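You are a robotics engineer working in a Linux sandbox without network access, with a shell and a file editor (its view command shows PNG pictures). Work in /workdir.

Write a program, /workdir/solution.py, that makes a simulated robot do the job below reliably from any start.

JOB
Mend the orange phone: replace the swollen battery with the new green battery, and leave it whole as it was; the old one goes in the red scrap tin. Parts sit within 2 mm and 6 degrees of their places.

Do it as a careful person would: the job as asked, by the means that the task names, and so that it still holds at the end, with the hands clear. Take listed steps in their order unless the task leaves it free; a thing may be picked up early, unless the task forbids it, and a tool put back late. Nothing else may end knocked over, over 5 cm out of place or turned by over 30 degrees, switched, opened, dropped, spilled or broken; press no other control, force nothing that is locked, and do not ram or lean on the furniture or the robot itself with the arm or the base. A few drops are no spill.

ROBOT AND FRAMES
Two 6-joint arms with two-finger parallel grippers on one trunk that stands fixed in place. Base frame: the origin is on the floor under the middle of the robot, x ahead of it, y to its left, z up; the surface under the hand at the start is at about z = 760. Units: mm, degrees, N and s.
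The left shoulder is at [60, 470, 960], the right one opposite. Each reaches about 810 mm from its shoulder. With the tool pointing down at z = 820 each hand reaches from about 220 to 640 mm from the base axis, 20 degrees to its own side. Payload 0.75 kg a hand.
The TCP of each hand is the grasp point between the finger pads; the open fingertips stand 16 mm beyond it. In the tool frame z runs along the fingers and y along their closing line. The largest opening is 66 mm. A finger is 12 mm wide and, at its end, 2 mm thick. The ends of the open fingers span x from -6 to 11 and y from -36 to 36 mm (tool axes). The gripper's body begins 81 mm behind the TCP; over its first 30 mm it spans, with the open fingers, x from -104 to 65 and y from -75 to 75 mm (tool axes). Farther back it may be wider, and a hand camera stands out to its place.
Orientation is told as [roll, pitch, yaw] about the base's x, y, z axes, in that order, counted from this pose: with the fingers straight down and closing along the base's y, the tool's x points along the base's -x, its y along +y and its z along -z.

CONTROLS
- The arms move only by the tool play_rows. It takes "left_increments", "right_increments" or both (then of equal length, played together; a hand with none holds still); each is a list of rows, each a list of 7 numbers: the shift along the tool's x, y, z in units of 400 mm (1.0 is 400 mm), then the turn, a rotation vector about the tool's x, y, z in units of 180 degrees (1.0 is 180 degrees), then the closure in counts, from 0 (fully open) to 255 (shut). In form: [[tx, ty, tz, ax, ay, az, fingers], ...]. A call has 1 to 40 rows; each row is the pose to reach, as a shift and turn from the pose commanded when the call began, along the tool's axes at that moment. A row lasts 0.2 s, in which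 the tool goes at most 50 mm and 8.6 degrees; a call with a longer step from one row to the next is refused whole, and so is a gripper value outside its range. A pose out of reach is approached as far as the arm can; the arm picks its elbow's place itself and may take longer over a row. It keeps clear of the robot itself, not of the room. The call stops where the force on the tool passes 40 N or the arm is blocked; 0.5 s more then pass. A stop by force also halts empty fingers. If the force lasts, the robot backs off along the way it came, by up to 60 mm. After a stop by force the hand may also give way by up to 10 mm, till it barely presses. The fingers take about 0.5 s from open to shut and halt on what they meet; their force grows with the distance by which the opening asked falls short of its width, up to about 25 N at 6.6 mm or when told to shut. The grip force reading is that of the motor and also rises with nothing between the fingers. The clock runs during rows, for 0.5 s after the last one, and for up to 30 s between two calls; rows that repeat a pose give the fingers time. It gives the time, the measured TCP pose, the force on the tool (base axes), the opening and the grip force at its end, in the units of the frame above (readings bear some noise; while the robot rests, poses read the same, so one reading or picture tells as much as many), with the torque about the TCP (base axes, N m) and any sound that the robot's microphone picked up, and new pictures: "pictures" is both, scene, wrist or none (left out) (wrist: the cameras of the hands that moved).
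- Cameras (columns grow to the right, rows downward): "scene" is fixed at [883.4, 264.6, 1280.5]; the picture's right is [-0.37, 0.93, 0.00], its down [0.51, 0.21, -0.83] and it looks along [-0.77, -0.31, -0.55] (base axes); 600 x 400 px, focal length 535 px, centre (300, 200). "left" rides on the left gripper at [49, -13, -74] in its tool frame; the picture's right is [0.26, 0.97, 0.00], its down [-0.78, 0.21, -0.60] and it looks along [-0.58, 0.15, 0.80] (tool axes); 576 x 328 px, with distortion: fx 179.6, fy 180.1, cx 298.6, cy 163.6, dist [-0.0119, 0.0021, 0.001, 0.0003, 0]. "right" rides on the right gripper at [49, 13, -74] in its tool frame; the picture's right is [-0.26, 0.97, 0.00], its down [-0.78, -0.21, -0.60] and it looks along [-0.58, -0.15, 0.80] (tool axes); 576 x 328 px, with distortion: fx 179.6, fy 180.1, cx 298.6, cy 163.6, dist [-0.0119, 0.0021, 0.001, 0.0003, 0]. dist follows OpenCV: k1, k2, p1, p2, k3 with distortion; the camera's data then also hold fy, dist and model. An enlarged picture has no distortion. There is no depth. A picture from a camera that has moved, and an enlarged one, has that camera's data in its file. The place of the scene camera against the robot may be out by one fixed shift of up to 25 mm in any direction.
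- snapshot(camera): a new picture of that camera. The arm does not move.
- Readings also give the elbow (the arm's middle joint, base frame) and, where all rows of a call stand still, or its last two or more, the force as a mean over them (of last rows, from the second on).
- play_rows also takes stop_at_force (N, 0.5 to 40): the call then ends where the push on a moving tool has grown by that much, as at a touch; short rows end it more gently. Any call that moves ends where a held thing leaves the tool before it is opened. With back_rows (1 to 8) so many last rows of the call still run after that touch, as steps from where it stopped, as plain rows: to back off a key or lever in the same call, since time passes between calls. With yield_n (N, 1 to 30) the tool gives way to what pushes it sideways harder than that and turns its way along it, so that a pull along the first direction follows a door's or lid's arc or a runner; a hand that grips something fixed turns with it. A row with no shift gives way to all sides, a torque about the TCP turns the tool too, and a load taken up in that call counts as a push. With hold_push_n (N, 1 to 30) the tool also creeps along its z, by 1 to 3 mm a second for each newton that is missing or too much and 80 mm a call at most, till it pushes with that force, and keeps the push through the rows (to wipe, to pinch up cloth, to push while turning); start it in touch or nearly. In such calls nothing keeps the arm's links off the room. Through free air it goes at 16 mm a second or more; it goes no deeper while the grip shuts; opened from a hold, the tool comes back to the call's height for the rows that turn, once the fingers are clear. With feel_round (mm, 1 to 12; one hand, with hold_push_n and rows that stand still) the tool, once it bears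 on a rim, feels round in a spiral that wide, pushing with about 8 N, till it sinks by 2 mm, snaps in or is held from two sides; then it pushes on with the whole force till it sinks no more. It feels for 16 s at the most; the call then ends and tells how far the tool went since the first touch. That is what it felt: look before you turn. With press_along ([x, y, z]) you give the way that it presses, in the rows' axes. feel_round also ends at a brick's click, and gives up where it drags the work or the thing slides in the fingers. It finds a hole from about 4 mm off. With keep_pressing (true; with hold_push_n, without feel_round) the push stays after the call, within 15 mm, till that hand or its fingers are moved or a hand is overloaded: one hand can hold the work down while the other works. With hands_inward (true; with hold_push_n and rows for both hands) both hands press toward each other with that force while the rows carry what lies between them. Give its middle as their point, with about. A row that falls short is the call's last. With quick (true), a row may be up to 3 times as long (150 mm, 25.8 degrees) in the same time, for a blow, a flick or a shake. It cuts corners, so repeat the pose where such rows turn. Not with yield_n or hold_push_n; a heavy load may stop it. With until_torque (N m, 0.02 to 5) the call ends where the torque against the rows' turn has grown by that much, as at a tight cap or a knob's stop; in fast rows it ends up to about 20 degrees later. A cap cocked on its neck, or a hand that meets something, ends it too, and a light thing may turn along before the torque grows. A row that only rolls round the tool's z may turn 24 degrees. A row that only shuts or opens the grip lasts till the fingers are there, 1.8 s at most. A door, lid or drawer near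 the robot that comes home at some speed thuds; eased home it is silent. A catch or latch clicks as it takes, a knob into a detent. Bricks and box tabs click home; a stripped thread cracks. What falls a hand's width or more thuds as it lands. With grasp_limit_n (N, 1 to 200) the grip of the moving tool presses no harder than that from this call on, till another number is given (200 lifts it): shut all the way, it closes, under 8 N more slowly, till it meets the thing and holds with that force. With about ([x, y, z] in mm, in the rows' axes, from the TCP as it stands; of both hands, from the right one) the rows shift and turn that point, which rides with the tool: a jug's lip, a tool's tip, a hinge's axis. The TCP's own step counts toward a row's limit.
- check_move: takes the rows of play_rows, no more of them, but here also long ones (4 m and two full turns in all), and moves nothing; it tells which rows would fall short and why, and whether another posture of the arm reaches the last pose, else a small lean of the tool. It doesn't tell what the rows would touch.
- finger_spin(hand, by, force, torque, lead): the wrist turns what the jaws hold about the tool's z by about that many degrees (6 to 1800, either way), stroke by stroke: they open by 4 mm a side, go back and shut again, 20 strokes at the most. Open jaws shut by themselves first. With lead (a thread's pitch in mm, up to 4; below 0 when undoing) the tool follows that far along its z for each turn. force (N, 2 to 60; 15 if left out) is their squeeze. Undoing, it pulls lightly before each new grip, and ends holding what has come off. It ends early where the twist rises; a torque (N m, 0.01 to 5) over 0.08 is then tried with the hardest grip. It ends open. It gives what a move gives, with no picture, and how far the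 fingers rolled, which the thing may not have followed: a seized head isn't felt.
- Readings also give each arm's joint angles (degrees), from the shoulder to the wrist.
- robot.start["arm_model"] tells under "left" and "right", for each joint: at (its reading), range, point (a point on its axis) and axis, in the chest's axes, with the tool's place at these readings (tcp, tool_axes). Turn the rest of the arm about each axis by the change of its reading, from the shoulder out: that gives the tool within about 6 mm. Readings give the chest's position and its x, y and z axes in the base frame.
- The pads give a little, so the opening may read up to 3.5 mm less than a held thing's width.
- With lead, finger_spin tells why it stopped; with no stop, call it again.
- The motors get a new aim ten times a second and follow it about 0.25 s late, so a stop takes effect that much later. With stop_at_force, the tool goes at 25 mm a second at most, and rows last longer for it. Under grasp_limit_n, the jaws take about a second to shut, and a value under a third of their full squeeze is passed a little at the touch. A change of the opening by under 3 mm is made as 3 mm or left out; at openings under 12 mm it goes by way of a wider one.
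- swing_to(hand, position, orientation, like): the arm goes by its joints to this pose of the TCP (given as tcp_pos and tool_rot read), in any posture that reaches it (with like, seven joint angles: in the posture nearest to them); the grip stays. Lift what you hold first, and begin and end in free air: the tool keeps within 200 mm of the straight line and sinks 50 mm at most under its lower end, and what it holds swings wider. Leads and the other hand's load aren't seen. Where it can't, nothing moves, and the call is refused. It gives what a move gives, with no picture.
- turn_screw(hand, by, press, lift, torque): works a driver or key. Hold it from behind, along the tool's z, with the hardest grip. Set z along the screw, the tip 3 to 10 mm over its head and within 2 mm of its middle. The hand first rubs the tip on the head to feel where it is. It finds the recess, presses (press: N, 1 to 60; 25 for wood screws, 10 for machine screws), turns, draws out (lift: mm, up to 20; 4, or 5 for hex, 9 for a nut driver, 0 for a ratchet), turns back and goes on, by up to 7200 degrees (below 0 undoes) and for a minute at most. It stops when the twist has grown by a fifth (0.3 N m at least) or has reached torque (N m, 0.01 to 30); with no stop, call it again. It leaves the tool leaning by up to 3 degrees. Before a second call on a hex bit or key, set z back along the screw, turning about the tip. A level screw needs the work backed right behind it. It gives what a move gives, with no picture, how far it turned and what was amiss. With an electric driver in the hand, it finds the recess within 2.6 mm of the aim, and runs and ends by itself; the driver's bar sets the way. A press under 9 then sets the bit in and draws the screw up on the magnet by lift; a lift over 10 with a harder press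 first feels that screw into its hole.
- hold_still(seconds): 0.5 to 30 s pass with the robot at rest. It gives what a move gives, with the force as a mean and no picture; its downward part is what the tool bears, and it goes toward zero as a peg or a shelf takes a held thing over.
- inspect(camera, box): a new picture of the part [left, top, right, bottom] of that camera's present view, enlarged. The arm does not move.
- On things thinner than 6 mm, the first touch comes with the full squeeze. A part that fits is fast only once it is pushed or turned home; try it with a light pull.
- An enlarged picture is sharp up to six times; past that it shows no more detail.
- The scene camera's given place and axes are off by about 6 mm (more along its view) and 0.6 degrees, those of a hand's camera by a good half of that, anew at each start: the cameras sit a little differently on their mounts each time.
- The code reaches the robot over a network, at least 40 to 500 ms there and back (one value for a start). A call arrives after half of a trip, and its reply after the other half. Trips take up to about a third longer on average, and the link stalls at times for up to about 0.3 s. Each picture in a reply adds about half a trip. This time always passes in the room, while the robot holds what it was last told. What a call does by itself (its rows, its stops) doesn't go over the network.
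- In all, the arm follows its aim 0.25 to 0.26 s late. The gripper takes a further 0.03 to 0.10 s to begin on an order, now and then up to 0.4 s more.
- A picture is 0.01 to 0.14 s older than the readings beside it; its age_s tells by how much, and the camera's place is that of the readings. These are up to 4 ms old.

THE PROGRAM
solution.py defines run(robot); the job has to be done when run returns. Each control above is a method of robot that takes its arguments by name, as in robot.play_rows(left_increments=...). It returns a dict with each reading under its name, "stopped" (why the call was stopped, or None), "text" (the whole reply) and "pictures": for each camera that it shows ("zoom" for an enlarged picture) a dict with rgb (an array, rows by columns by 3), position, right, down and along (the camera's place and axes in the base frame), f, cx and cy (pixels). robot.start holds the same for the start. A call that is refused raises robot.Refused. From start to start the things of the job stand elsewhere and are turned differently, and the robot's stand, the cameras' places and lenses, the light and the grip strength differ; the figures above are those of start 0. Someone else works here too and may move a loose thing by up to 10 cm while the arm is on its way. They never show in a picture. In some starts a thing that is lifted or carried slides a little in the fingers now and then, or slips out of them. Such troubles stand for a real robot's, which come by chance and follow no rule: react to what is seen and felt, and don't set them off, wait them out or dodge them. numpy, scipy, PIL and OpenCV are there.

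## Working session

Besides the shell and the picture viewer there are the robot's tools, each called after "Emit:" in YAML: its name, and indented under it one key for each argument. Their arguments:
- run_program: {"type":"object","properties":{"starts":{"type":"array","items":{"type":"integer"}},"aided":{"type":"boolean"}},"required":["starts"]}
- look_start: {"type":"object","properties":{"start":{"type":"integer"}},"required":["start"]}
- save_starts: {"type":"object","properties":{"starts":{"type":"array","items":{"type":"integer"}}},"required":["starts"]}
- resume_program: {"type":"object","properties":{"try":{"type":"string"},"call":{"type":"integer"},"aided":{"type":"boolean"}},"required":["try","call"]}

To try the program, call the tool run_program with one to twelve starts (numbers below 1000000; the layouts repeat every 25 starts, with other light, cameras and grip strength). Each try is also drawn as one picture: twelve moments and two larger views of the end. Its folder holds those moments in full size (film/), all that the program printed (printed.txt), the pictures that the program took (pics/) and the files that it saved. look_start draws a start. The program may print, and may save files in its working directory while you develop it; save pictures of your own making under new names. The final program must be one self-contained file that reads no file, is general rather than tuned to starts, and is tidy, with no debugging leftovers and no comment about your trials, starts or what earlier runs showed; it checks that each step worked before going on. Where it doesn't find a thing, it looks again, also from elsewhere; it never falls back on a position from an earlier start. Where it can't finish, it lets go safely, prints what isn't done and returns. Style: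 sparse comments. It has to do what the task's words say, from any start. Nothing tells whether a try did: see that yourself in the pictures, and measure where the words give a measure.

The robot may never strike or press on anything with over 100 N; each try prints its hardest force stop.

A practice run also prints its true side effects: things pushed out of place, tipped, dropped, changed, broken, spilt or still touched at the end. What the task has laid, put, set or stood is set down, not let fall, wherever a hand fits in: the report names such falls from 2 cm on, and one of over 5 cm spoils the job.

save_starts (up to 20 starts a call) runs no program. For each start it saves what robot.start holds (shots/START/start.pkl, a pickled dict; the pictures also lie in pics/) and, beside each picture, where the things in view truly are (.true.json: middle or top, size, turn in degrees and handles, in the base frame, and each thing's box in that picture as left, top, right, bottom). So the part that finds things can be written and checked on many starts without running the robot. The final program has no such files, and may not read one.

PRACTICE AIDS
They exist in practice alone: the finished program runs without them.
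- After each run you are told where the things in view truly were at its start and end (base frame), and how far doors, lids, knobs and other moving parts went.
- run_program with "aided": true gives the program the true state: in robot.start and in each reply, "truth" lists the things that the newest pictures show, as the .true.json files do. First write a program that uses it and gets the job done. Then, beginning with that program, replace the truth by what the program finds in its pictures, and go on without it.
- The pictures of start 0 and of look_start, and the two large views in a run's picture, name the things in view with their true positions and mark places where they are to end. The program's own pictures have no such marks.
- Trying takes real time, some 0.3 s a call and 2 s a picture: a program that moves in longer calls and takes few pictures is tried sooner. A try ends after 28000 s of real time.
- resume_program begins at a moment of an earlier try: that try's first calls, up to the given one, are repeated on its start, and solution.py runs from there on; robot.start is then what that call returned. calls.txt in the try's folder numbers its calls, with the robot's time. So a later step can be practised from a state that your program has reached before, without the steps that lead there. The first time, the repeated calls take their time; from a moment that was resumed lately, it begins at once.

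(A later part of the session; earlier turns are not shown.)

Emit:
run_program:
  starts: [200,201,202,203,204,205,206,207,208,209,210,211]
  aided: false

```text
start 200: the program ran to its end; ended at 473 s after 358 calls; force stops 0; side effects: none; picture: runs/059_start200/film.png
truly, at the start (base frame, mm): orange phone middle [422.0, 54.0, 767.0], turned -109.0 degrees; new green battery middle [419.0, -75.0, 779.0], turned -59.0 degrees; orange battery door middle [408.0, 59.0, 772.0], turned -109.0 degrees; red scrap tin top [437.0, 191.0, 764.0], turned -97.0 degrees; battery rest middle [419.0, -75.0, 768.0], turned -59.0 degrees; red scrap tin middle [437.0, 191.0, 771.0], turned -97.0 degrees; flat screwdriver middle [612.0, -74.0, 765.0], turned 4.0 degrees; star screwdriver middle [612.0, -102.0, 765.0], turned 1.0 degrees; cross-head screwdriver middle [612.0, -130.0, 765.0], turned -2.0 degrees; plastic pry tool middle [610.0, -35.0, 762.0], turned 2.0 degrees; cleaning brush middle [620.0, -195.0, 768.0], turned 0.0 degrees; scrap tray middle [610.0, 210.0, 775.0], turned -87.0 degrees; scrap circuit board middle [610.0, 211.0, 765.0], turned -87.0 degrees; scrap circuit board middle [613.0, 155.0, 765.0], turned -87.0 degrees; scrap circuit board middle [607.0, 267.0, 765.0], turned -87.0 degrees
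truly, at the end (base frame, mm): orange phone middle [423.0, 53.0, 767.0], turned -109.0 degrees; new green battery middle [414.0, 56.0, 769.0], turned -109.0 degrees; orange battery door middle [409.0, 58.0, 772.0], turned -109.0 degrees; swollen battery middle [436.0, 188.0, 767.0], turned 113.0 degrees; red scrap tin top [437.0, 191.0, 764.0], turned -97.0 degrees; red scrap tin middle [437.0, 191.0, 771.0], turned -97.0 degrees; battery rest middle [419.0, -75.0, 768.0], turned -59.0 degrees; scrap tray middle [610.0, 210.0, 775.0], turned -87.0 degrees; scrap circuit board middle [610.0, 211.0, 765.0], turned -87.0 degrees; scrap circuit board middle [607.0, 267.0, 765.0], turned -87.0 degrees; cleaning brush middle [620.0, -195.0, 768.0], turned 0.0 degrees; scrap circuit board middle [613.0, 155.0, 765.0], turned -87.0 degrees; cross-head screwdriver middle [612.0, -130.0, 765.0], turned -2.0 degrees; black test lead plug middle [595.0, -474.0, 797.0], turned -90.0 degrees; star screwdriver middle [612.0, -102.0, 765.0], turned 1.0 degrees; small steel dish middle [650.0, -275.0, 774.0], turned -90.0 degrees
truly, parts that move: kitchen scale tare button slides from 0 (shut) to 2 (open) mm: -0 at the start, -0 to -0 on the way, -0 at the end
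Trouble: stopped in row 6 (left hand): the held thing left the tool; the commanded pose is now the measured one
Trouble: the door has come loose again
Done.

start 201: the program ran to its end; ended at 379 s after 288 calls; force stops 0; side effects: none; picture: runs/059_start201/film.png
truly, at the start (base frame, mm): orange phone middle [401.0, 51.0, 767.0], turned -93.0 degrees; new green battery middle [378.0, -91.0, 779.0], turned -107.0 degrees; orange battery door middle [386.0, 52.0, 772.0], turned -93.0 degrees; red scrap tin top [416.0, 177.0, 764.0], turned 42.0 degrees; red scrap tin middle [416.0, 177.0, 771.0], turned 42.0 degrees; battery rest middle [378.0, -91.0, 768.0], turned -107.0 degrees; scrap circuit board middle [657.0, 267.0, 765.0], turned -87.0 degrees; scrap tray middle [660.0, 210.0, 775.0], turned -87.0 degrees; scrap circuit board middle [660.0, 211.0, 765.0], turned -87.0 degrees; scrap circuit board middle [663.0, 155.0, 765.0], turned -87.0 degrees; cross-head screwdriver middle [662.0, -130.0, 765.0], turned -2.0 degrees; star screwdriver middle [662.0, -102.0, 765.0], turned 1.0 degrees; flat screwdriver middle [662.0, -74.0, 765.0], turned 4.0 degrees; cleaning brush middle [670.0, -195.0, 768.0], turned 0.0 degrees; plastic pry tool middle [660.0, -35.0, 762.0], turned 2.0 degrees
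truly, at the end (base frame, mm): orange phone middle [403.0, 53.0, 767.0], turned -93.0 degrees; orange battery door middle [388.0, 54.0, 772.0], turned -94.0 degrees; swollen battery middle [415.0, 176.0, 767.0], turned 102.0 degrees; red scrap tin top [416.0, 177.0, 764.0], turned 42.0 degrees; red scrap tin middle [416.0, 177.0, 771.0], turned 42.0 degrees; battery rest middle [378.0, -91.0, 768.0], turned -107.0 degrees; cleaning brush middle [670.0, -195.0, 768.0], turned 0.0 degrees; scrap tray middle [660.0, 210.0, 775.0], turned -87.0 degrees; scrap circuit board middle [660.0, 211.0, 765.0], turned -87.0 degrees; cross-head screwdriver middle [662.0, -130.0, 765.0], turned -2.0 degrees; black test lead plug middle [645.0, -474.0, 797.0], turned -90.0 degrees; scrap circuit board middle [663.0, 155.0, 765.0], turned -87.0 degrees
truly, parts that move: multimeter dial turns from 0 (shut) to 100 (open) degrees: 0 at the start, 0 to 0 on the way, 0 at the end; kitchen scale tare button slides from 0 (shut) to 2 (open) mm: -0 at the start, -0 to -0 on the way, -0 at the end
Done.

start 202: the program ran to its end; ended at 384 s after 289 calls; force stops 0; side effects: none; picture: runs/059_start202/film.png
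truly, at the start (base frame, mm): orange phone middle [379.0, 154.0, 767.0], turned -57.0 degrees; new green battery middle [327.0, 46.0, 779.0], turned -109.0 degrees; orange battery door middle [367.0, 146.0, 772.0], turned -57.0 degrees; red scrap tin top [391.0, 320.0, 764.0], turned -116.0 degrees; battery rest middle [327.0, 46.0, 768.0], turned -109.0 degrees; red scrap tin middle [391.0, 320.0, 771.0], turned -116.0 degrees; star screwdriver middle [612.0, -2.0, 765.0], turned 1.0 degrees; flat screwdriver middle [612.0, 26.0, 765.0], turned 4.0 degrees; cross-head screwdriver middle [612.0, -30.0, 765.0], turned -2.0 degrees; plastic pry tool middle [610.0, 65.0, 762.0], turned 2.0 degrees; cleaning brush middle [620.0, -95.0, 768.0], turned 0.0 degrees; scrap circuit board middle [607.0, 367.0, 765.0], turned -87.0 degrees; small steel dish middle [650.0, -175.0, 774.0], turned -90.0 degrees; scrap tray middle [610.0, 310.0, 775.0], turned -87.0 degrees; scrap circuit board middle [610.0, 311.0, 765.0], turned -87.0 degrees; scrap circuit board middle [613.0, 255.0, 765.0], turned -87.0 degrees
truly, at the end (base frame, mm): orange phone middle [381.0, 155.0, 767.0], turned -57.0 degrees; orange battery door middle [369.0, 146.0, 772.0], turned -57.0 degrees; swollen battery middle [390.0, 320.0, 767.0], turned 95.0 degrees; red scrap tin top [391.0, 320.0, 764.0], turned -116.0 degrees; red scrap tin middle [391.0, 320.0, 771.0], turned -116.0 degrees; battery rest middle [327.0, 46.0, 768.0], turned -109.0 degrees; scrap tray middle [610.0, 310.0, 775.0], turned -87.0 degrees; scrap circuit board middle [610.0, 311.0, 765.0], turned -87.0 degrees; scrap circuit board middle [613.0, 255.0, 765.0], turned -87.0 degrees; black test lead plug middle [595.0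, -374.0, 797.0], turned -90.0 degrees; scrap circuit board middle [607.0, 367.0, 765.0], turned -87.0 degrees; cleaning brush middle [620.0, -95.0, 768.0], turned 0.0 degrees; red test lead plug middle [595.0, -406.0, 797.0], turned -90.0 degrees; small steel dish middle [650.0, -175.0, 774.0], turned -90.0 degrees; star screwdriver middle [612.0, -2.0, 765.0], turned 1.0 degrees; black test lead middle [660.0, -282.0, 765.0]
truly, parts that move: kitchen scale tare button slides from 0 (shut) to 2 (open) mm: -0 at the start, -0 to -0 on the way, -0 at the end
Done.

start 203: the program ran to its end; ended at 674 s after 387 calls; force stops 0; side effects: none; picture: runs/059_start203/film.png
truly, at the start (base frame, mm): orange phone middle [378.0, -152.0, 767.0], turned -83.0 degrees; new green battery middle [411.0, -50.0, 779.0], turned -75.0 degrees; orange battery door middle [363.0, -154.0, 772.0], turned -83.0 degrees; red scrap tin top [451.0, 126.0, 764.0], turned -44.0 degrees; red scrap tin middle [451.0, 126.0, 771.0], turned -44.0 degrees; battery rest middle [411.0, -50.0, 768.0], turned -75.0 degrees; cross-head screwdriver middle [662.0, -130.0, 765.0], turned -2.0 degrees; cleaning brush middle [670.0, -195.0, 768.0], turned 0.0 degrees; star screwdriver middle [662.0, -102.0, 765.0], turned 1.0 degrees; flat screwdriver middle [662.0, -74.0, 765.0], turned 4.0 degrees; scrap circuit board middle [663.0, 155.0, 765.0], turned -87.0 degrees; small steel dish middle [700.0, -275.0, 774.0], turned -90.0 degrees; scrap tray middle [660.0, 210.0, 775.0], turned -87.0 degrees; scrap circuit board middle [660.0, 211.0, 765.0], turned -87.0 degrees; plastic pry tool middle [660.0, -35.0, 762.0], turned 2.0 degrees; black test lead plug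 middle [645.0, -474.0, 797.0], turned -90.0 degrees
truly, at the end (base frame, mm): orange phone middle [361.0, 74.0, 767.0], turned 164.0 degrees; orange battery door middle [365.0, 91.0, 771.0], turned 170.0 degrees; swollen battery middle [453.0, 127.0, 767.0], turned 135.0 degrees; red scrap tin top [453.0, 128.0, 764.0], turned -46.0 degrees; battery rest middle [411.0, -50.0, 768.0], turned -75.0 degrees; red scrap tin middle [453.0, 128.0, 771.0], turned -46.0 degrees; cleaning brush middle [670.0, -195.0, 768.0], turned 0.0 degrees; cross-head screwdriver middle [662.0, -130.0, 765.0], turned -2.0 degrees; star screwdriver middle [662.0, -102.0, 765.0], turned 1.0 degrees; flat screwdriver middle [662.0, -74.0, 765.0], turned 4.0 degrees; small steel dish middle [700.0, -275.0, 774.0], turned -90.0 degrees; plastic pry tool middle [660.0, -35.0, 762.0], turned 2.0 degrees; black test lead middle [710.0, -382.0, 765.0]; loudspeaker middle [770.0, -230.0, 762.0], turned -90.0 degrees; lid middle [830.0, -275.0, 878.0], turned -90.0 degrees; scrap circuit board middle [657.0, 267.0, 765.0], turned -87.0 degrees
Trouble: stopped in row 4 (right hand): the held thing left the tool; the commanded pose is now the measured one
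Trouble: the phone is not where it was
Trouble: the fingers do not get to the phone
Trouble: the phone is not where it was
Trouble: the phone is not where it was
Trouble: the phone is not where it was
Trouble: the phone is not where it was
Trouble: the phone is not where it was
Trouble: the phone is not where it was
Trouble: the phone is not where it was
Trouble: the phone is not where it was
Trouble: the phone is not where it was
Trouble: the phone is not where it was
Trouble: the phone is not where it was
Not done: put the phone back

start 204: the program ran to its end; ended at 456 s after 322 calls; force stops 0; side effects: none; picture: runs/059_start204/film.png
truly, at the start (base frame, mm): orange phone middle [425.0, 42.0, 767.0], turned -72.0 degrees; new green battery middle [408.0, -69.0, 779.0], turned -75.0 degrees; orange battery door middle [410.0, 37.0, 772.0], turned -72.0 degrees; red scrap tin top [464.0, 205.0, 764.0], turned -100.0 degrees; battery rest middle [408.0, -69.0, 768.0], turned -75.0 degrees; red scrap tin middle [464.0, 205.0, 771.0], turned -100.0 degrees; star screwdriver middle [612.0, -102.0, 765.0], turned 1.0 degrees; flat screwdriver middle [612.0, -74.0, 765.0], turned 4.0 degrees; cross-head screwdriver middle [612.0, -130.0, 765.0], turned -2.0 degrees; plastic pry tool middle [610.0, -35.0, 762.0], turned 2.0 degrees; cleaning brush middle [620.0, -195.0, 768.0], turned 0.0 degrees; scrap circuit board middle [607.0, 267.0, 765.0], turned -87.0 degrees; scrap tray middle [610.0, 210.0, 775.0], turned -87.0 degrees; scrap circuit board middle [610.0, 211.0, 765.0], turned -87.0 degrees; scrap circuit board middle [613.0, 155.0, 765.0], turned -87.0 degrees; small steel dish middle [650.0, -275.0, 774.0], turned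 -90.0 degrees
truly, at the end (base frame, mm): orange phone middle [423.0, 43.0, 767.0], turned -72.0 degrees; orange battery door middle [409.0, 38.0, 772.0], turned -72.0 degrees; swollen battery middle [469.0, 206.0, 767.0], turned 111.0 degrees; red scrap tin top [464.0, 205.0, 764.0], turned -100.0 degrees; red scrap tin middle [464.0, 205.0, 771.0], turned -100.0 degrees; battery rest middle [408.0, -69.0, 768.0], turned -75.0 degrees; scrap circuit board middle [607.0, 267.0, 765.0], turned -87.0 degrees; scrap tray middle [610.0, 210.0, 775.0], turned -87.0 degrees; scrap circuit board middle [610.0, 211.0, 765.0], turned -87.0 degrees; cleaning brush middle [620.0, -195.0, 768.0], turned 0.0 degrees; cross-head screwdriver middle [612.0, -130.0, 765.0], turned -2.0 degrees; black test lead plug middle [595.0, -474.0, 797.0], turned -90.0 degrees; scrap circuit board middle [613.0, 155.0, 765.0], turned -87.0 degrees; star screwdriver middle [612.0, -102.0, 765.0], turned 1.0 degrees; small steel dish middle [650.0, -275.0, 774.0], turned -90.0 degrees; black test lead middle [660.0, -382.0, 765.0]
truly, parts that move: kitchen scale tare button slides from 0 (shut) to 2 (open) mm: -0 at the start, -0 to -0 on the way, -0 at the end; multimeter dial turns from 0 (shut) to 100 (open) degrees: 0 at the start, 0 to 0 on the way, 0 at the end
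Trouble: stopped in row 15 (left hand): the held thing left the tool; the commanded pose is now the measured one
Done.

start 205: the program ran to its end; ended at 460 s after 295 calls; force stops 0; side effects: none; picture: runs/059_start205/film.png
truly, at the start (base frame, mm): orange phone middle [435.0, 28.0, 767.0], turned -78.0 degrees; new green battery middle [402.0, -73.0, 779.0], turned -110.0 degrees; orange battery door middle [420.0, 25.0, 772.0], turned -78.0 degrees; red scrap tin top [409.0, 131.0, 764.0], turned 7.0 degrees; battery rest middle [402.0, -73.0, 768.0], turned -110.0 degrees; red scrap tin middle [409.0, 131.0, 771.0], turned 7.0 degrees; cross-head screwdriver middle [612.0, -130.0, 765.0], turned -2.0 degrees; star screwdriver middle [612.0, -102.0, 765.0], turned 1.0 degrees; flat screwdriver middle [612.0, -74.0, 765.0], turned 4.0 degrees; cleaning brush middle [620.0, -195.0, 768.0], turned 0.0 degrees; plastic pry tool middle [610.0, -35.0, 762.0], turned 2.0 degrees; small steel dish middle [650.0, -275.0, 774.0], turned -90.0 degrees; scrap tray middle [610.0, 210.0, 775.0], turned -87.0 degrees; scrap circuit board middle [613.0, 155.0, 765.0], turned -87.0 degrees; scrap circuit board middle [610.0, 211.0, 765.0], turned -87.0 degrees; loudspeaker middle [720.0, -230.0, 762.0], turned -90.0 degrees
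truly, at the end (base frame, mm): orange phone middle [437.0, 26.0, 767.0], turned -78.0 degrees; orange battery door middle [422.0, 23.0, 772.0], turned -77.0 degrees; swollen battery middle [412.0, 131.0, 767.0], turned 97.0 degrees; red scrap tin top [409.0, 131.0, 764.0], turned 7.0 degrees; red scrap tin middle [409.0, 131.0, 771.0], turned 7.0 degrees; battery rest middle [402.0, -73.0, 768.0], turned -110.0 degrees; scrap tray middle [610.0, 210.0, 775.0], turned -87.0 degrees; scrap circuit board middle [607.0, 267.0, 765.0], turned -87.0 degrees; scrap circuit board middle [610.0, 211.0, 765.0], turned -87.0 degrees; scrap circuit board middle [613.0, 155.0, 765.0], turned -87.0 degrees; cleaning brush middle [620.0, -195.0, 768.0], turned 0.0 degrees; cross-head screwdriver middle [612.0, -130.0, 765.0], turned -2.0 degrees; black test lead plug middle [595.0, -474.0, 797.0], turned -90.0 degrees; star screwdriver middle [612.0, -102.0, 765.0], turned 1.0 degrees; small steel dish middle [650.0, -275.0, 774.0], turned -90.0 degrees; red test lead plug middle [595.0, -506.0, 797.0], turned -90.0 degrees
truly, parts that move: kitchen scale tare button slides from 0 (shut) to 2 (open) mm: -0 at the start, -0 to -0 on the way, -0 at the end
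Trouble: the door lies elsewhere
Done.

start 206: the program ran to its end; ended at 377 s after 292 calls; force stops 0; side effects: none; picture: runs/059_start206/film.png
truly, at the start (base frame, mm): orange phone middle [345.0, 34.0, 767.0], turned -99.0 degrees; new green battery middle [451.0, -84.0, 779.0], turned -80.0 degrees; orange battery door middle [330.0, 36.0, 772.0], turned -99.0 degrees; red scrap tin top [417.0, 211.0, 764.0], turned 151.0 degrees; battery rest middle [451.0, -84.0, 768.0], turned -80.0 degrees; red scrap tin middle [417.0, 211.0, 771.0], turned 151.0 degrees; flat screwdriver middle [612.0, -74.0, 765.0], turned 4.0 degrees; star screwdriver middle [612.0, -102.0, 765.0], turned 1.0 degrees; cross-head screwdriver middle [612.0, -130.0, 765.0], turned -2.0 degrees; plastic pry tool middle [610.0, -35.0, 762.0], turned 2.0 degrees; cleaning brush middle [620.0, -195.0, 768.0], turned 0.0 degrees; scrap tray middle [610.0, 210.0, 775.0], turned -87.0 degrees; scrap circuit board middle [610.0, 211.0, 765.0], turned -87.0 degrees; scrap circuit board middle [613.0, 155.0, 765.0], turned -87.0 degrees; scrap circuit board middle [607.0, 267.0, 765.0], turned -87.0 degrees; small steel dish middle [650.0, -275.0, 774.0], turned -90.0 degrees
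truly, at the end (base frame, mm): orange phone middle [348.0, 34.0, 767.0], turned -100.0 degrees; orange battery door middle [333.0, 36.0, 772.0], turned -100.0 degrees; swollen battery middle [418.0, 211.0, 767.0], turned 91.0 degrees; red scrap tin top [417.0, 211.0, 764.0], turned 151.0 degrees; red scrap tin middle [417.0, 211.0, 771.0], turned 151.0 degrees; battery rest middle [451.0, -84.0, 768.0], turned -80.0 degrees; scrap tray middle [610.0, 210.0, 775.0], turned -87.0 degrees; scrap circuit board middle [607.0, 267.0, 765.0], turned -87.0 degrees; scrap circuit board middle [613.0, 155.0, 765.0], turned -87.0 degrees; cleaning brush middle [620.0, -195.0, 768.0], turned 0.0 degrees; cross-head screwdriver middle [612.0, -130.0, 765.0], turned -2.0 degrees; black test lead plug middle [595.0, -474.0, 797.0], turned -90.0 degrees; star screwdriver middle [612.0, -102.0, 765.0], turned 1.0 degrees; small steel dish middle [650.0, -275.0, 774.0], turned -90.0 degrees; red test lead plug middle [595.0, -506.0, 797.0], turned -90.0 degrees; flat screwdriver middle [612.0, -74.0, 765.0], turned 4.0 degrees
truly, parts that move: multimeter dial turns from 0 (shut) to 100 (open) degrees: 0 at the start, 0 to 0 on the way, 0 at the end
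Done.

start 207: the program ran to its end; ended at 375 s after 279 calls; force stops 0; side effects: none; picture: runs/059_start207/film.png
truly, at the start (base frame, mm): orange phone middle [330.0, 47.0, 767.0], turned -75.0 degrees; new green battery middle [466.0, -98.0, 779.0], turned -114.0 degrees; orange battery door middle [315.0, 43.0, 772.0], turned -75.0 degrees; red scrap tin top [469.0, 219.0, 764.0], turned -84.0 degrees; red scrap tin middle [469.0, 219.0, 771.0], turned -84.0 degrees; battery rest middle [466.0, -98.0, 768.0], turned -114.0 degrees; scrap circuit board middle [607.0, 267.0, 765.0], turned -87.0 degrees; scrap tray middle [610.0, 210.0, 775.0], turned -87.0 degrees; scrap circuit board middle [610.0, 211.0, 765.0], turned -87.0 degrees; scrap circuit board middle [613.0, 155.0, 765.0], turned -87.0 degrees; star screwdriver middle [612.0, -102.0, 765.0], turned 1.0 degrees; flat screwdriver middle [612.0, -74.0, 765.0], turned 4.0 degrees; cross-head screwdriver middle [612.0, -130.0, 765.0], turned -2.0 degrees
truly, at the end (base frame, mm): orange phone middle [331.0, 46.0, 767.0], turned -76.0 degrees; orange battery door middle [316.0, 42.0, 772.0], turned -75.0 degrees; swollen battery middle [470.0, 219.0, 767.0], turned 127.0 degrees; red scrap tin top [469.0, 219.0, 764.0], turned -84.0 degrees; red scrap tin middle [469.0, 219.0, 771.0], turned -84.0 degrees; battery rest middle [466.0, -98.0, 768.0], turned -114.0 degrees; scrap circuit board middle [607.0, 267.0, 765.0], turned -87.0 degrees; scrap tray middle [610.0, 210.0, 775.0], turned -87.0 degrees; scrap circuit board middle [610.0, 211.0, 765.0], turned -87.0 degrees; scrap circuit board middle [613.0, 155.0, 765.0], turned -87.0 degrees; cross-head screwdriver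 middle [612.0, -130.0, 765.0], turned -2.0 degrees; star screwdriver middle [612.0, -102.0, 765.0], turned 1.0 degrees; cleaning brush middle [620.0, -195.0, 768.0], turned 0.0 degrees; flat screwdriver middle [612.0, -74.0, 765.0], turned 4.0 degrees
truly, parts that move: kitchen scale tare button slides from 0 (shut) to 2 (open) mm: -0 at the start, -0 to -0 on the way, -0 at the end
Done.

start 208: the program ran to its end; ended at 485 s after 255 calls; force stops 0; side effects: none; picture: runs/059_start208/film.png
truly, at the start (base frame, mm): orange phone middle [361.0, 53.0, 767.0], turned -81.0 degrees; new green battery middle [440.0, -49.0, 779.0], turned -65.0 degrees; orange battery door middle [346.0, 50.0, 772.0], turned -81.0 degrees; red scrap tin top [385.0, 193.0, 764.0], turned -94.0 degrees; battery rest middle [440.0, -49.0, 768.0], turned -65.0 degrees; red scrap tin middle [385.0, 193.0, 771.0], turned -94.0 degrees; star screwdriver middle [612.0, -102.0, 765.0], turned 1.0 degrees; flat screwdriver middle [612.0, -74.0, 765.0], turned 4.0 degrees; cross-head screwdriver middle [612.0, -130.0, 765.0], turned -2.0 degrees; plastic pry tool middle [610.0, -35.0, 762.0], turned 2.0 degrees; cleaning brush middle [620.0, -195.0, 768.0], turned 0.0 degrees; small steel dish middle [650.0, -275.0, 774.0], turned -90.0 degrees; scrap circuit board middle [613.0, 155.0, 765.0], turned -87.0 degrees; scrap tray middle [610.0, 210.0, 775.0], turned -87.0 degrees; scrap circuit board middle [610.0, 211.0, 765.0], turned -87.0 degrees; scrap circuit board middle [607.0, 267.0, 765.0], turned -87.0 degrees
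truly, at the end (base frame, mm): orange phone middle [326.0, 11.0, 767.0], turned 178.0 degrees; new green battery middle [393.0, 10.0, 767.0], turned 9.0 degrees; orange battery door middle [411.0, 51.0, 762.0], turned 178.0 degrees; swollen battery middle [385.0, 193.0, 767.0], turned 87.0 degrees; red scrap tin top [385.0, 193.0, 764.0], turned -94.0 degrees; red scrap tin middle [385.0, 193.0, 771.0], turned -94.0 degrees; battery rest middle [440.0, -49.0, 768.0], turned -65.0 degrees; scrap circuit board middle [607.0, 267.0, 765.0], turned -87.0 degrees; scrap tray middle [610.0, 210.0, 775.0], turned -87.0 degrees; scrap circuit board middle [610.0, 211.0, 765.0], turned -87.0 degrees; scrap circuit board middle [613.0, 155.0, 765.0], turned -87.0 degrees; cleaning brush middle [620.0, -195.0, 768.0], turned 0.0 degrees; cross-head screwdriver middle [612.0, -130.0, 765.0], turned -2.0 degrees; black test lead plug middle [595.0, -474.0, 797.0], turned -90.0 degrees; small steel dish middle [650.0, -275.0, 774.0], turned -90.0 degrees; flat screwdriver middle [612.0, -74.0, 765.0], turned 4.0 degrees
truly, parts that move: kitchen scale tare button slides from 0 (shut) to 2 (open) mm: -0 at the start, -0 to -0 on the way, -0 at the end; multimeter dial turns from 0 (shut) to 100 (open) degrees: 0 at the start, 0 to 0 on the way, 0 at the end
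Trouble: stopped in row 6 (right hand): the held thing left the tool; the commanded pose is now the measured one
Trouble: the new battery is not where it was
Trouble: the new battery is not where it was
Trouble: the new battery is not where it was
Trouble: the new battery is not where it was
Trouble: the new battery is not where it was
Trouble: the new battery is not where it was
Trouble: the new battery is not where it was
Trouble: the new battery is not where it was
Trouble: the new battery is not where it was
Trouble: the new battery is not where it was
Trouble: the new battery is not where it was
Not done: fit the new battery, refit the door, put the phone back

start 209: the program ran to its end; ended at 514 s after 347 calls; force stops 0; side effects: none; picture: runs/059_start209/film.png
truly, at the start (base frame, mm): orange phone middle [381.0, 163.0, 767.0], turned -66.0 degrees; new green battery middle [343.0, 48.0, 779.0], turned -62.0 degrees; orange battery door middle [367.0, 157.0, 772.0], turned -66.0 degrees; red scrap tin top [400.0, 299.0, 764.0], turned -75.0 degrees; battery rest middle [343.0, 48.0, 768.0], turned -62.0 degrees; flat screwdriver middle [562.0, -24.0, 765.0], turned 4.0 degrees; star screwdriver middle [562.0, -52.0, 765.0], turned 1.0 degrees; cross-head screwdriver middle [562.0, -80.0, 765.0], turned -2.0 degrees; plastic pry tool middle [560.0, 15.0, 762.0], turned 2.0 degrees; cleaning brush middle [570.0, -145.0, 768.0], turned 0.0 degrees; red scrap tin middle [400.0, 299.0, 771.0], turned -75.0 degrees; scrap circuit board middle [563.0, 205.0, 765.0], turned -87.0 degrees; scrap circuit board middle [557.0, 317.0, 765.0], turned -87.0 degrees; scrap tray middle [560.0, 260.0, 775.0], turned -87.0 degrees;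 scrap circuit board middle [560.0, 261.0, 765.0], turned -87.0 degrees; small steel dish middle [600.0, -225.0, 774.0], turned -90.0 degrees
truly, at the end (base frame, mm): orange phone middle [385.0, 162.0, 767.0], turned -65.0 degrees; orange battery door middle [370.0, 156.0, 771.0], turned -67.0 degrees; swollen battery middle [402.0, 300.0, 767.0], turned 105.0 degrees; red scrap tin top [400.0, 299.0, 764.0], turned -75.0 degrees; red scrap tin middle [400.0, 299.0, 771.0], turned -75.0 degrees; scrap tray middle [560.0, 260.0, 775.0], turned -87.0 degrees; scrap circuit board middle [557.0, 317.0, 765.0], turned -87.0 degrees; scrap circuit board middle [560.0, 261.0, 765.0], turned -87.0 degrees; scrap circuit board middle [563.0, 205.0, 765.0], turned -87.0 degrees; battery rest middle [343.0, 48.0, 768.0], turned -62.0 degrees; black test lead plug middle [545.0, -424.0, 797.0], turned -90.0 degrees; red test lead plug middle [545.0, -456.0, 797.0], turned -90.0 degrees; cleaning brush middle [570.0, -145.0, 768.0], turned 0.0 degrees; small steel dish middle [600.0, -225.0, 774.0], turned -90.0 degrees; black test lead middle [610.0, -332.0, 765.0]; cross-head screwdriver middle [562.0, -80.0, 765.0], turned -2.0 degrees
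truly, parts that move: multimeter dial turns from 0 (shut) to 100 (open) degrees: 0 at the start, 0 to 0 on the way, 0 at the end; kitchen scale tare button slides from 0 (shut) to 2 (open) mm: -0 at the start, -0 to -0 on the way, -0 at the end
Trouble: the phone is not where it was
Done.

start 210: the program ran to its end; ended at 370 s after 301 calls; force stops 0; side effects: none; picture: runs/059_start210/film.png
truly, at the start (base frame, mm): orange phone middle [422.0, 70.0, 767.0], turned -136.0 degrees; new green battery middle [393.0, -68.0, 779.0], turned -70.0 degrees; orange battery door middle [411.0, 81.0, 772.0], turned -136.0 degrees; red scrap tin top [433.0, 219.0, 764.0], turned -81.0 degrees; red scrap tin middle [433.0, 219.0, 771.0], turned -81.0 degrees; battery rest middle [393.0, -68.0, 768.0], turned -70.0 degrees; scrap tray middle [610.0, 210.0, 775.0], turned -87.0 degrees; scrap circuit board middle [610.0, 211.0, 765.0], turned -87.0 degrees; scrap circuit board middle [607.0, 267.0, 765.0], turned -87.0 degrees; scrap circuit board middle [613.0, 155.0, 765.0], turned -87.0 degrees; plastic pry tool middle [610.0, -35.0, 762.0], turned 2.0 degrees; flat screwdriver middle [612.0, -74.0, 765.0], turned 4.0 degrees; star screwdriver middle [612.0, -102.0, 765.0], turned 1.0 degrees; cross-head screwdriver middle [612.0, -130.0, 765.0], turned -2.0 degrees
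truly, at the end (base frame, mm): orange phone middle [420.0, 66.0, 767.0], turned -137.0 degrees; orange battery door middle [409.0, 78.0, 772.0], turned -137.0 degrees; swollen battery middle [437.0, 218.0, 767.0], turned 99.0 degrees; red scrap tin top [433.0, 219.0, 764.0], turned -81.0 degrees; red scrap tin middle [433.0, 219.0, 771.0], turned -81.0 degrees; battery rest middle [393.0, -68.0, 768.0], turned -70.0 degrees; scrap tray middle [610.0, 210.0, 775.0], turned -87.0 degrees; scrap circuit board middle [610.0, 211.0, 765.0], turned -87.0 degrees; scrap circuit board middle [607.0, 267.0, 765.0], turned -87.0 degrees; scrap circuit board middle [613.0, 155.0, 765.0], turned -87.0 degrees; cleaning brush middle [620.0, -195.0, 768.0], turned 0.0 degrees; cross-head screwdriver middle [612.0, -130.0, 765.0], turned -2.0 degrees; black test lead plug middle [595.0, -474.0, 797.0], turned -90.0 degrees; star screwdriver middle [612.0, -102.0, 765.0], turned 1.0 degrees; small steel dish middle [650.0, -275.0, 774.0], turned -90.0 degrees; red test lead plug middle [595.0, -506.0, 797.0], turned -90.0 degrees
truly, parts that move: kitchen scale tare button slides from 0 (shut) to 2 (open) mm: -0 at the start, -0 to -0 on the way, -0 at the end; multimeter dial turns from 0 (shut) to 100 (open) degrees: 0 at the start, 0 to 0 on the way, 0 at the end
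Done.

start 211: the program ran to its end; ended at 449 s after 275 calls; force stops 0; side effects: none; picture: runs/059_start211/film.png
truly, at the start (base frame, mm): orange phone middle [343.0, 28.0, 767.0], turned -81.0 degrees; new green battery middle [438.0, -91.0, 779.0], turned -102.0 degrees; orange battery door middle [328.0, 25.0, 772.0], turned -81.0 degrees; red scrap tin top [387.0, 179.0, 764.0], turned -176.0 degrees; battery rest middle [438.0, -91.0, 768.0], turned -102.0 degrees; flat screwdriver middle [612.0, -74.0, 765.0], turned 4.0 degrees; star screwdriver middle [612.0, -102.0, 765.0], turned 1.0 degrees; cross-head screwdriver middle [612.0, -130.0, 765.0], turned -2.0 degrees; red scrap tin middle [387.0, 179.0, 771.0], turned -176.0 degrees; plastic pry tool middle [610.0, -35.0, 762.0], turned 2.0 degrees; cleaning brush middle [620.0, -195.0, 768.0], turned 0.0 degrees; scrap circuit board middle [613.0, 155.0, 765.0], turned -87.0 degrees; small steel dish middle [650.0, -275.0, 774.0], turned -90.0 degrees; scrap tray middle [610.0, 210.0, 775.0], turned -87.0 degrees; scrap circuit board middle [610.0, 211.0, 765.0], turned -87.0 degrees
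truly, at the end (base frame, mm): orange phone middle [343.0, 30.0, 767.0], turned -81.0 degrees; orange battery door middle [328.0, 27.0, 772.0], turned -81.0 degrees; swollen battery middle [386.0, 177.0, 767.0], turned 124.0 degrees; red scrap tin top [387.0, 179.0, 764.0], turned -176.0 degrees; red scrap tin middle [387.0, 179.0, 771.0], turned -176.0 degrees; battery rest middle [438.0, -91.0, 768.0], turned -102.0 degrees; cleaning brush middle [620.0, -195.0, 768.0], turned 0.0 degrees; cross-head screwdriver middle [612.0, -130.0, 765.0], turned -2.0 degrees; star screwdriver middle [612.0, -102.0, 765.0], turned 1.0 degrees; black test lead plug middle [595.0, -474.0, 797.0], turned -90.0 degrees; small steel dish middle [650.0, -275.0, 774.0], turned -90.0 degrees; flat screwdriver middle [612.0, -74.0, 765.0], turned 4.0 degrees; red test lead plug middle [595.0, -506.0, 797.0], turned -90.0 degrees; black test lead middle [660.0, -382.0, 765.0]; scrap tray middle [610.0, 210.0, 775.0], turned -87.0 degrees; scrap circuit board middle [607.0, 267.0, 765.0], turned -87.0 degrees
truly, parts that move: multimeter dial turns from 0 (shut) to 100 (open) degrees: 0 at the start, 0 to 0 on the way, 0 at the end
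Done.
```

View /workdir/runs/059_start203/film.png

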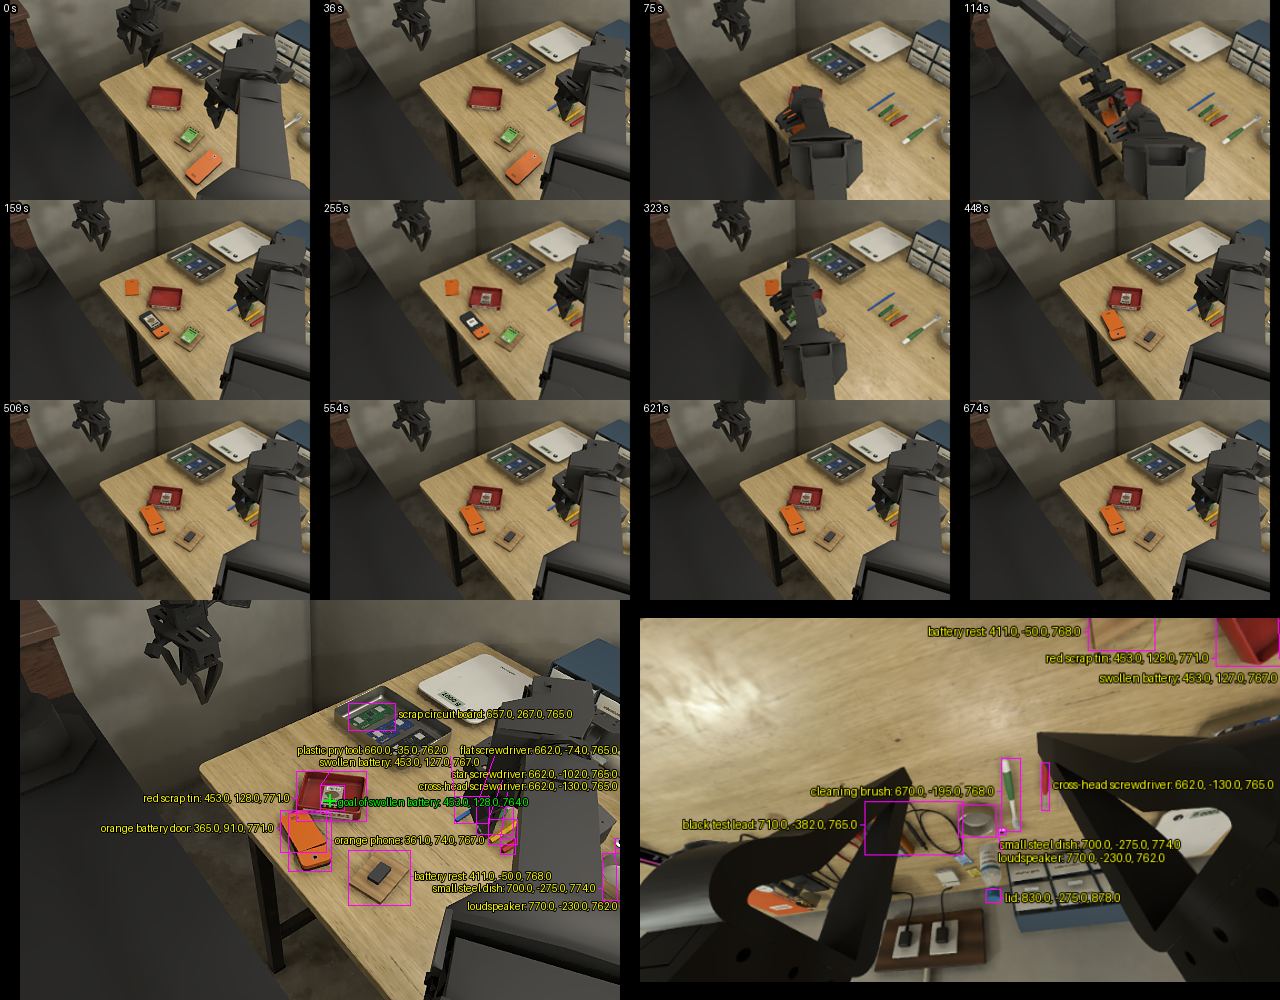

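View /workdir/runs/059_start208/film.png

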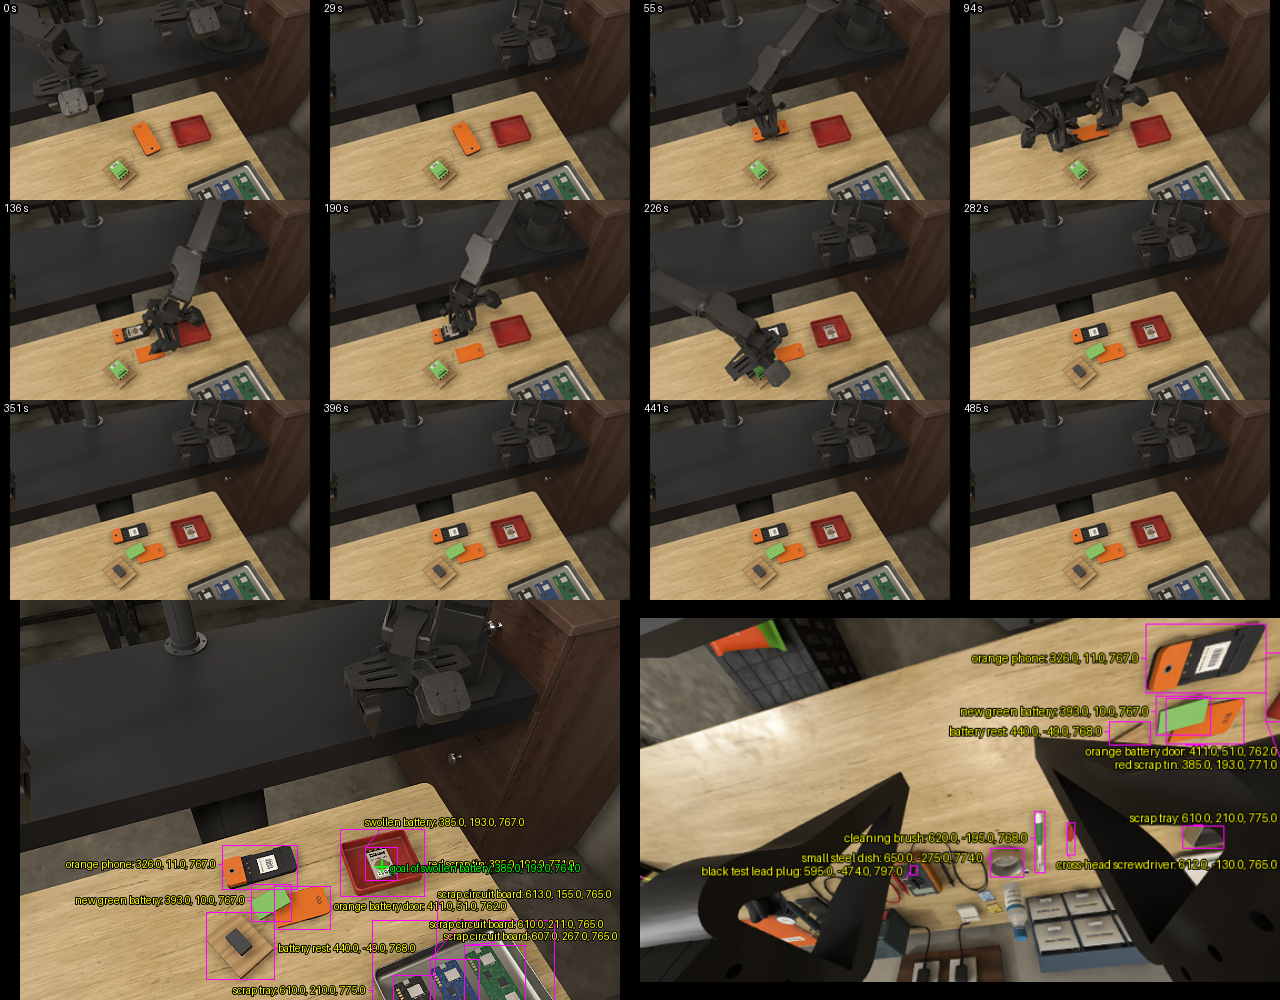

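```bash
cd /workdir && for s in 203 208; do echo == $s; grep -n 'left the tool' runs/059_start$s/calls.txt | cut -c1-200; ls runs/059_start$s/pics/*.png | tail -70 | xargs -n1 basename | tr '\n' ' '; echo; done; cat dev/mj.py; cat src/dev.py
```

```text
== 203
213_zoom.png 216_zoom.png 226_zoom.png 228_zoom.png 231_right.png 233_zoom.png 238_zoom.png 244_zoom.png 256_zoom.png 266_zoom.png 268_scene.png 270_left.png 271_zoom.png 274_zoom.png 288_zoom.png 290_zoom.png 293_left.png 294_zoom.png 299_zoom.png 306_zoom.png 312_zoom.png 314_zoom.png 321_zoom.png 328_scene.png 329_scene.png 331_right.png 332_zoom.png 335_zoom.png 338_zoom.png 342_zoom.png 347_zoom.png 352_zoom.png 357_scene.png 359_right.png 360_zoom.png 362_scene.png 364_right.png 365_zoom.png 367_scene.png 369_left.png 372_right.png 373_zoom.png 375_scene.png 377_right.png 378_zoom.png 380_scene.png 382_left.png 385_right.png 386_zoom.png 388_scene.png 390_right.png 391_zoom.png 393_scene.png 395_left.png 398_right.png 399_zoom.png 401_scene.png 403_right.png 404_zoom.png 406_scene.png 408_left.png 411_right.png 412_zoom.png 414_scene.png 416_right.png 417_zoom.png 419_scene.png 421_left.png 424_right.png 425_zoom.png 
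== 208
080_zoom.png 089_zoom.png 091_zoom.png 105_zoom.png 117_left.png 118_zoom.png 120_scene.png 122_right.png 123_zoom.png 127_zoom.png 131_zoom.png 133_zoom.png 140_left.png 141_zoom.png 144_zoom.png 148_zoom.png 150_zoom.png 162_left.png 163_zoom.png 166_zoom.png 177_left.png 178_zoom.png 179_left.png 180_zoom.png 183_scene.png 185_right.png 186_zoom.png 188_zoom.png 191_zoom.png 194_zoom.png 197_right.png 198_zoom.png 209_scene.png 211_right.png 212_zoom.png 214_scene.png 216_right.png 217_zoom.png 221_scene.png 223_right.png 227_right.png 228_zoom.png 230_scene.png 232_right.png 233_zoom.png 236_scene.png 238_left.png 241_right.png 242_zoom.png 245_scene.png 247_right.png 248_zoom.png 252_scene.png 254_right.png 257_right.png 258_zoom.png 262_scene.png 264_right.png 265_zoom.png 268_scene.png 270_right.png 273_right.png 274_zoom.png 278_scene.png 280_right.png 281_zoom.png 284_scene.png 286_right.png 289_right.png 290_zoom.png 
import sys,cv2,numpy as np,glob,os
# usage: mj.py run cols globs...  (files in the run folder or its pics/)
run=sorted(glob.glob('/workdir/runs/'+sys.argv[1]+'*'))[-1]; cols=int(sys.argv[2])
fs=[]
for g in sys.argv[3:]:
    fs+=sorted(f for f in glob.glob(f'{run}/{g}*')+glob.glob(f'{run}/pics/{g}*')+glob.glob(f'{run}/film/{g}*') if f.endswith(('.png','.jpg')))
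W=1500//cols; H=int(W*328/576)
rows=(len(fs)+cols-1)//cols
m=np.zeros((rows*H,cols*W,3),np.uint8)
for k,f in enumerate(fs):
    i=cv2.imread(f); z=min(W/i.shape[1],H/i.shape[0]); i=cv2.resize(i,(int(i.shape[1]*z),int(i.shape[0]*z)),interpolation=cv2.INTER_AREA)
    y,x=k//cols*H,k%cols*W
    m[y:y+i.shape[0],x:x+i.shape[1]]=i
    cv2.putText(m,os.path.basename(f)[:-4],(x+4,y+14),0,0.5,(0,255,255),1)
cv2.imwrite('/workdir/pics/m.png',m); print(m.shape)

import pickle, glob, os
np.set_printoptions(suppress=True, precision=1, linewidth=200)
MOVES = []
VERBOSE = [False]

import builtins
def print(*a, quiet=False):
    with open('log.txt', 'a') as f:
        builtins.print(*a, file=f)
    if not quiet and str(a[0]).startswith(('Trouble', 'Done', 'Not done')):
        builtins.print(*a)

def note(*a):
    print('  ', *[round(float(x), 2) if isinstance(x, float) else ' '.join(str(x).split()) for x in a])

def rel(T):
    return np.r_[T[:3, 3], Rotation.from_matrix(T[:3, :3]).as_euler('xyz', degrees=True)]

def reltip(T):
    return rel(T @ DOWN)

def log(rig, part, reply):
    extra = [l for l in reply['text'].split('\n') if not l.startswith(('left_', 'right_', 'time_s', 'chest', 'stops so')) and 'joints allow' not in l]
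    for h in part:
        MOVES.append((h.side, h.q.copy(), h.aim.copy(), h.force.copy(), len(part[h])))
        if VERBOSE[0] or extra:
            print(f"#{rig.robot.n} t{reply['time_s']} {h.side} at", h.T[:3, 3], 'lag', error(h.T, h.command)[:3], 'F', h.force, 'q', h.q, 'aim', h.aim - h.q, 'open', h.opening, extra or '')

SHORT = {'orange phone': 'phone', 'orange battery door': 'door', 'swollen battery': 'old', 'new green battery': 'new', 'red scrap tin': 'tin', 'battery rest': 'rest'}

class Counted:
    def __init__(s, robot, n=0):
        s._r, s.n, s.start, s.Refused = robot, n, robot.start, robot.Refused
        s.truth = {}
        s.keep(robot.start)
    def keep(s, r):
        s.t = r.get('time_s', getattr(s, 't', 0))
        for t in r.get('truth', []):
            if t['name'] in SHORT and 'centre' in t:
                s.truth[SHORT[t['name']]] = t
        s.seen = [SHORT[t['name']] for t in r.get('truth', []) if t['name'] in SHORT and 'centre' in t]
    def __getattr__(s, k):
        f = getattr(s._r, k)
        def g(*a, **kw):
            s.n += 1
            r = f(*a, **kw)
            s.keep(r)
            return r
        return g
    def show(s, *names):
        print('   truth:', ' | '.join(f"{n} {[int(x) for x in t['centre']]} y{t['yaw'] + 90:.0f} t{t['tilt']}" for n, t in s.truth.items() if n in (names or ('phone', 'door', 'old', 'new'))))
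    def true(s, name):
        t = s.truth[name]
        T = pose(*t['centre'][:2], t['foot_top_z'][0], yaw=t['yaw'] + 90)
        return T @ pose(15) if name == 'door' else T

class Saver(pickle.Pickler):
    def persistent_id(s, o):
        if isinstance(o, Kind):
            return next(k for k in 'SHUT OPEN DOOR NEW OLD TIN REST'.split() if globals()[k] is o)
        return 'robot' if isinstance(o, Counted) else None
    def reducer_override(s, o):
        if isinstance(o, Picture):
            return Picture, (o.data,), dict(place=o.place)
        if isinstance(o, type) and o.__name__ in globals() and globals()[o.__name__] is o and o.__module__ == Rig.__module__:
            return eval, (f'__import__("builtins").SOL["{o.__name__}"]',)
        return NotImplemented

def save(name, robot, state):
    with open(name + '.pkl', 'wb') as f:
        pickle.dump((robot.n, robot.truth), f)
        Saver(f).dump(state)
    print('CHECKPOINT', name, robot.n)

def load(robot, run, name):
    builtins.SOL = globals()
    with open(sorted(glob.glob(f'/workdir/runs/{run}*'))[-1] + f'/{name}.pkl', 'rb') as f:
        n, truth = pickle.load(f)
        robot = Counted(robot, n)
        robot.truth = {**truth, **robot.truth}
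        u = pickle.Unpickler(f)
        u.persistent_load = lambda k: robot if k == 'robot' else globals()[k]
        return robot, u.load()

def draw(pic, name, z=1.5):
    im = cv2.resize(pic.rgb[..., ::-1].astype(np.uint8), None, fx=z, fy=z, interpolation=cv2.INTER_CUBIC)
    L = getattr(pic, 'last', None)
    if L:
        for p, o, sh, r in zip(L['uv'], L['ok'], L['shown'], L['res']):
            c = (255, 0, 0) if not sh else (0, 255, 0) if o and abs(r) < 0.6 else (0, 255, 255) if o and abs(r) < 1.2 else (0, 0, 255)
            cv2.circle(im, tuple(int(x) for x in np.clip((p + 0.5) * z, -9999, 9999)), 1, c, -1)
    cv2.imwrite(name + '.jpg', im)



def seen(job, hand, pic, thing, T, share, what):
    n = job.robot.n
    key = {'swollen battery': 'old', 'new battery': 'new'}.get(thing.name, thing.name)
    side = hand.side if hand else ''
    share = np.round(share, 2).tolist()
    if T is None:
        note(f'#{n}', side, what, key, 'NOT FOUND', share)
    elif hand:
        note(f'#{n}', side, what, key, 'at', rel(T), 'tip', reltip(inv(T) @ hand.T), share)
    elif moved(T, thing.T):
        note(f'#{n}', what, key, 'MOVED to', rel(T), 'from', rel(thing.T), share)
    if hand:
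        draw(pic, f'fit{n:03d}_{key}_{what}', 1)
    kind = next(k for k in 'SHUT OPEN DOOR NEW OLD TIN REST'.split() if globals()[k] is thing.kind)
    with open('looks.pkl', 'ab') as f:
        pickle.dump(dict(n=n, side=side, what=what, kind=kind, place=pic.place, hidden=cv2.imencode('.png', pic.hidden.astype(np.uint8))[1],
                         expected=thing.T, T=T, share=share, truth={k: dict(v) for k, v in job.robot.truth.items()}, hand=hand and hand.T), f)

def troubled(job):
    print(f'   at call {job.robot.n}', [(h.side, h.T[:3, 3], h.opening, h.force) for h in job.hands])
    if job.robot.truth: job.robot.show()

def begin(job, name):
    print(f'== {name}  (call {job.robot.n}, t {job.robot.t})')
    if job.robot.truth: job.robot.show()
    save('step' + name.split()[0] + name.split()[-1], job.robot, job)
```

```bash
cd /workdir && sed -n 280,330p runs/059_start203/calls.txt | cut -c1-160; python3 dev/mj.py 059_start203 4 293 294 299 306 312 314 321 328 331 332 335 338 342 347 352 357 359 360 364 365
```

```text
280 431.1 s play_rows
281 432.1 s play_rows
282 433.1 s play_rows
283 434.2 s play_rows
284 434.6 s inspect
285 436.3 s play_rows
286 437.5 s play_rows
287 439.4 s play_rows
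288 441.0 s play_rows
289 445.8 s play_rows
290 446.1 s snapshot
291 447.8 s snapshot
292 455.9 s play_rows
293 456.3 s snapshot
294 457.1 s inspect
295 459.1 s play_rows
296 460.1 s play_rows
297 460.5 s inspect
298 462.0 s play_rows
299 463.0 s play_rows
300 463.4 s inspect
301 465.6 s play_rows
302 467.4 s play_rows
303 468.7 s play_rows
304 469.0 s inspect
305 471.2 s play_rows
306 473.1 s play_rows
307 474.3 s play_rows
308 474.7 s inspect
309 477.0 s play_rows
310 478.7 s play_rows
311 480.0 s play_rows
312 481.0 s play_rows
313 481.4 s inspect
314 483.8 s play_rows
315 485.5 s play_rows
316 487.1 s play_rows
317 493.9 s play_rows
318 494.2 s snapshot
319 499.6 s play_rows
320 499.9 s snapshot
321 500.8 s inspect
322 505.7 s play_rows
323 506.0 s snapshot
324 514.3 s play_rows
325 514.7 s snapshot
326 515.4 s inspect
327 522.4 s play_rows
328 522.7 s snapshot
329 526.9 s play_rows
330 527.3 s snapshot
(1065, 1500, 3)
```

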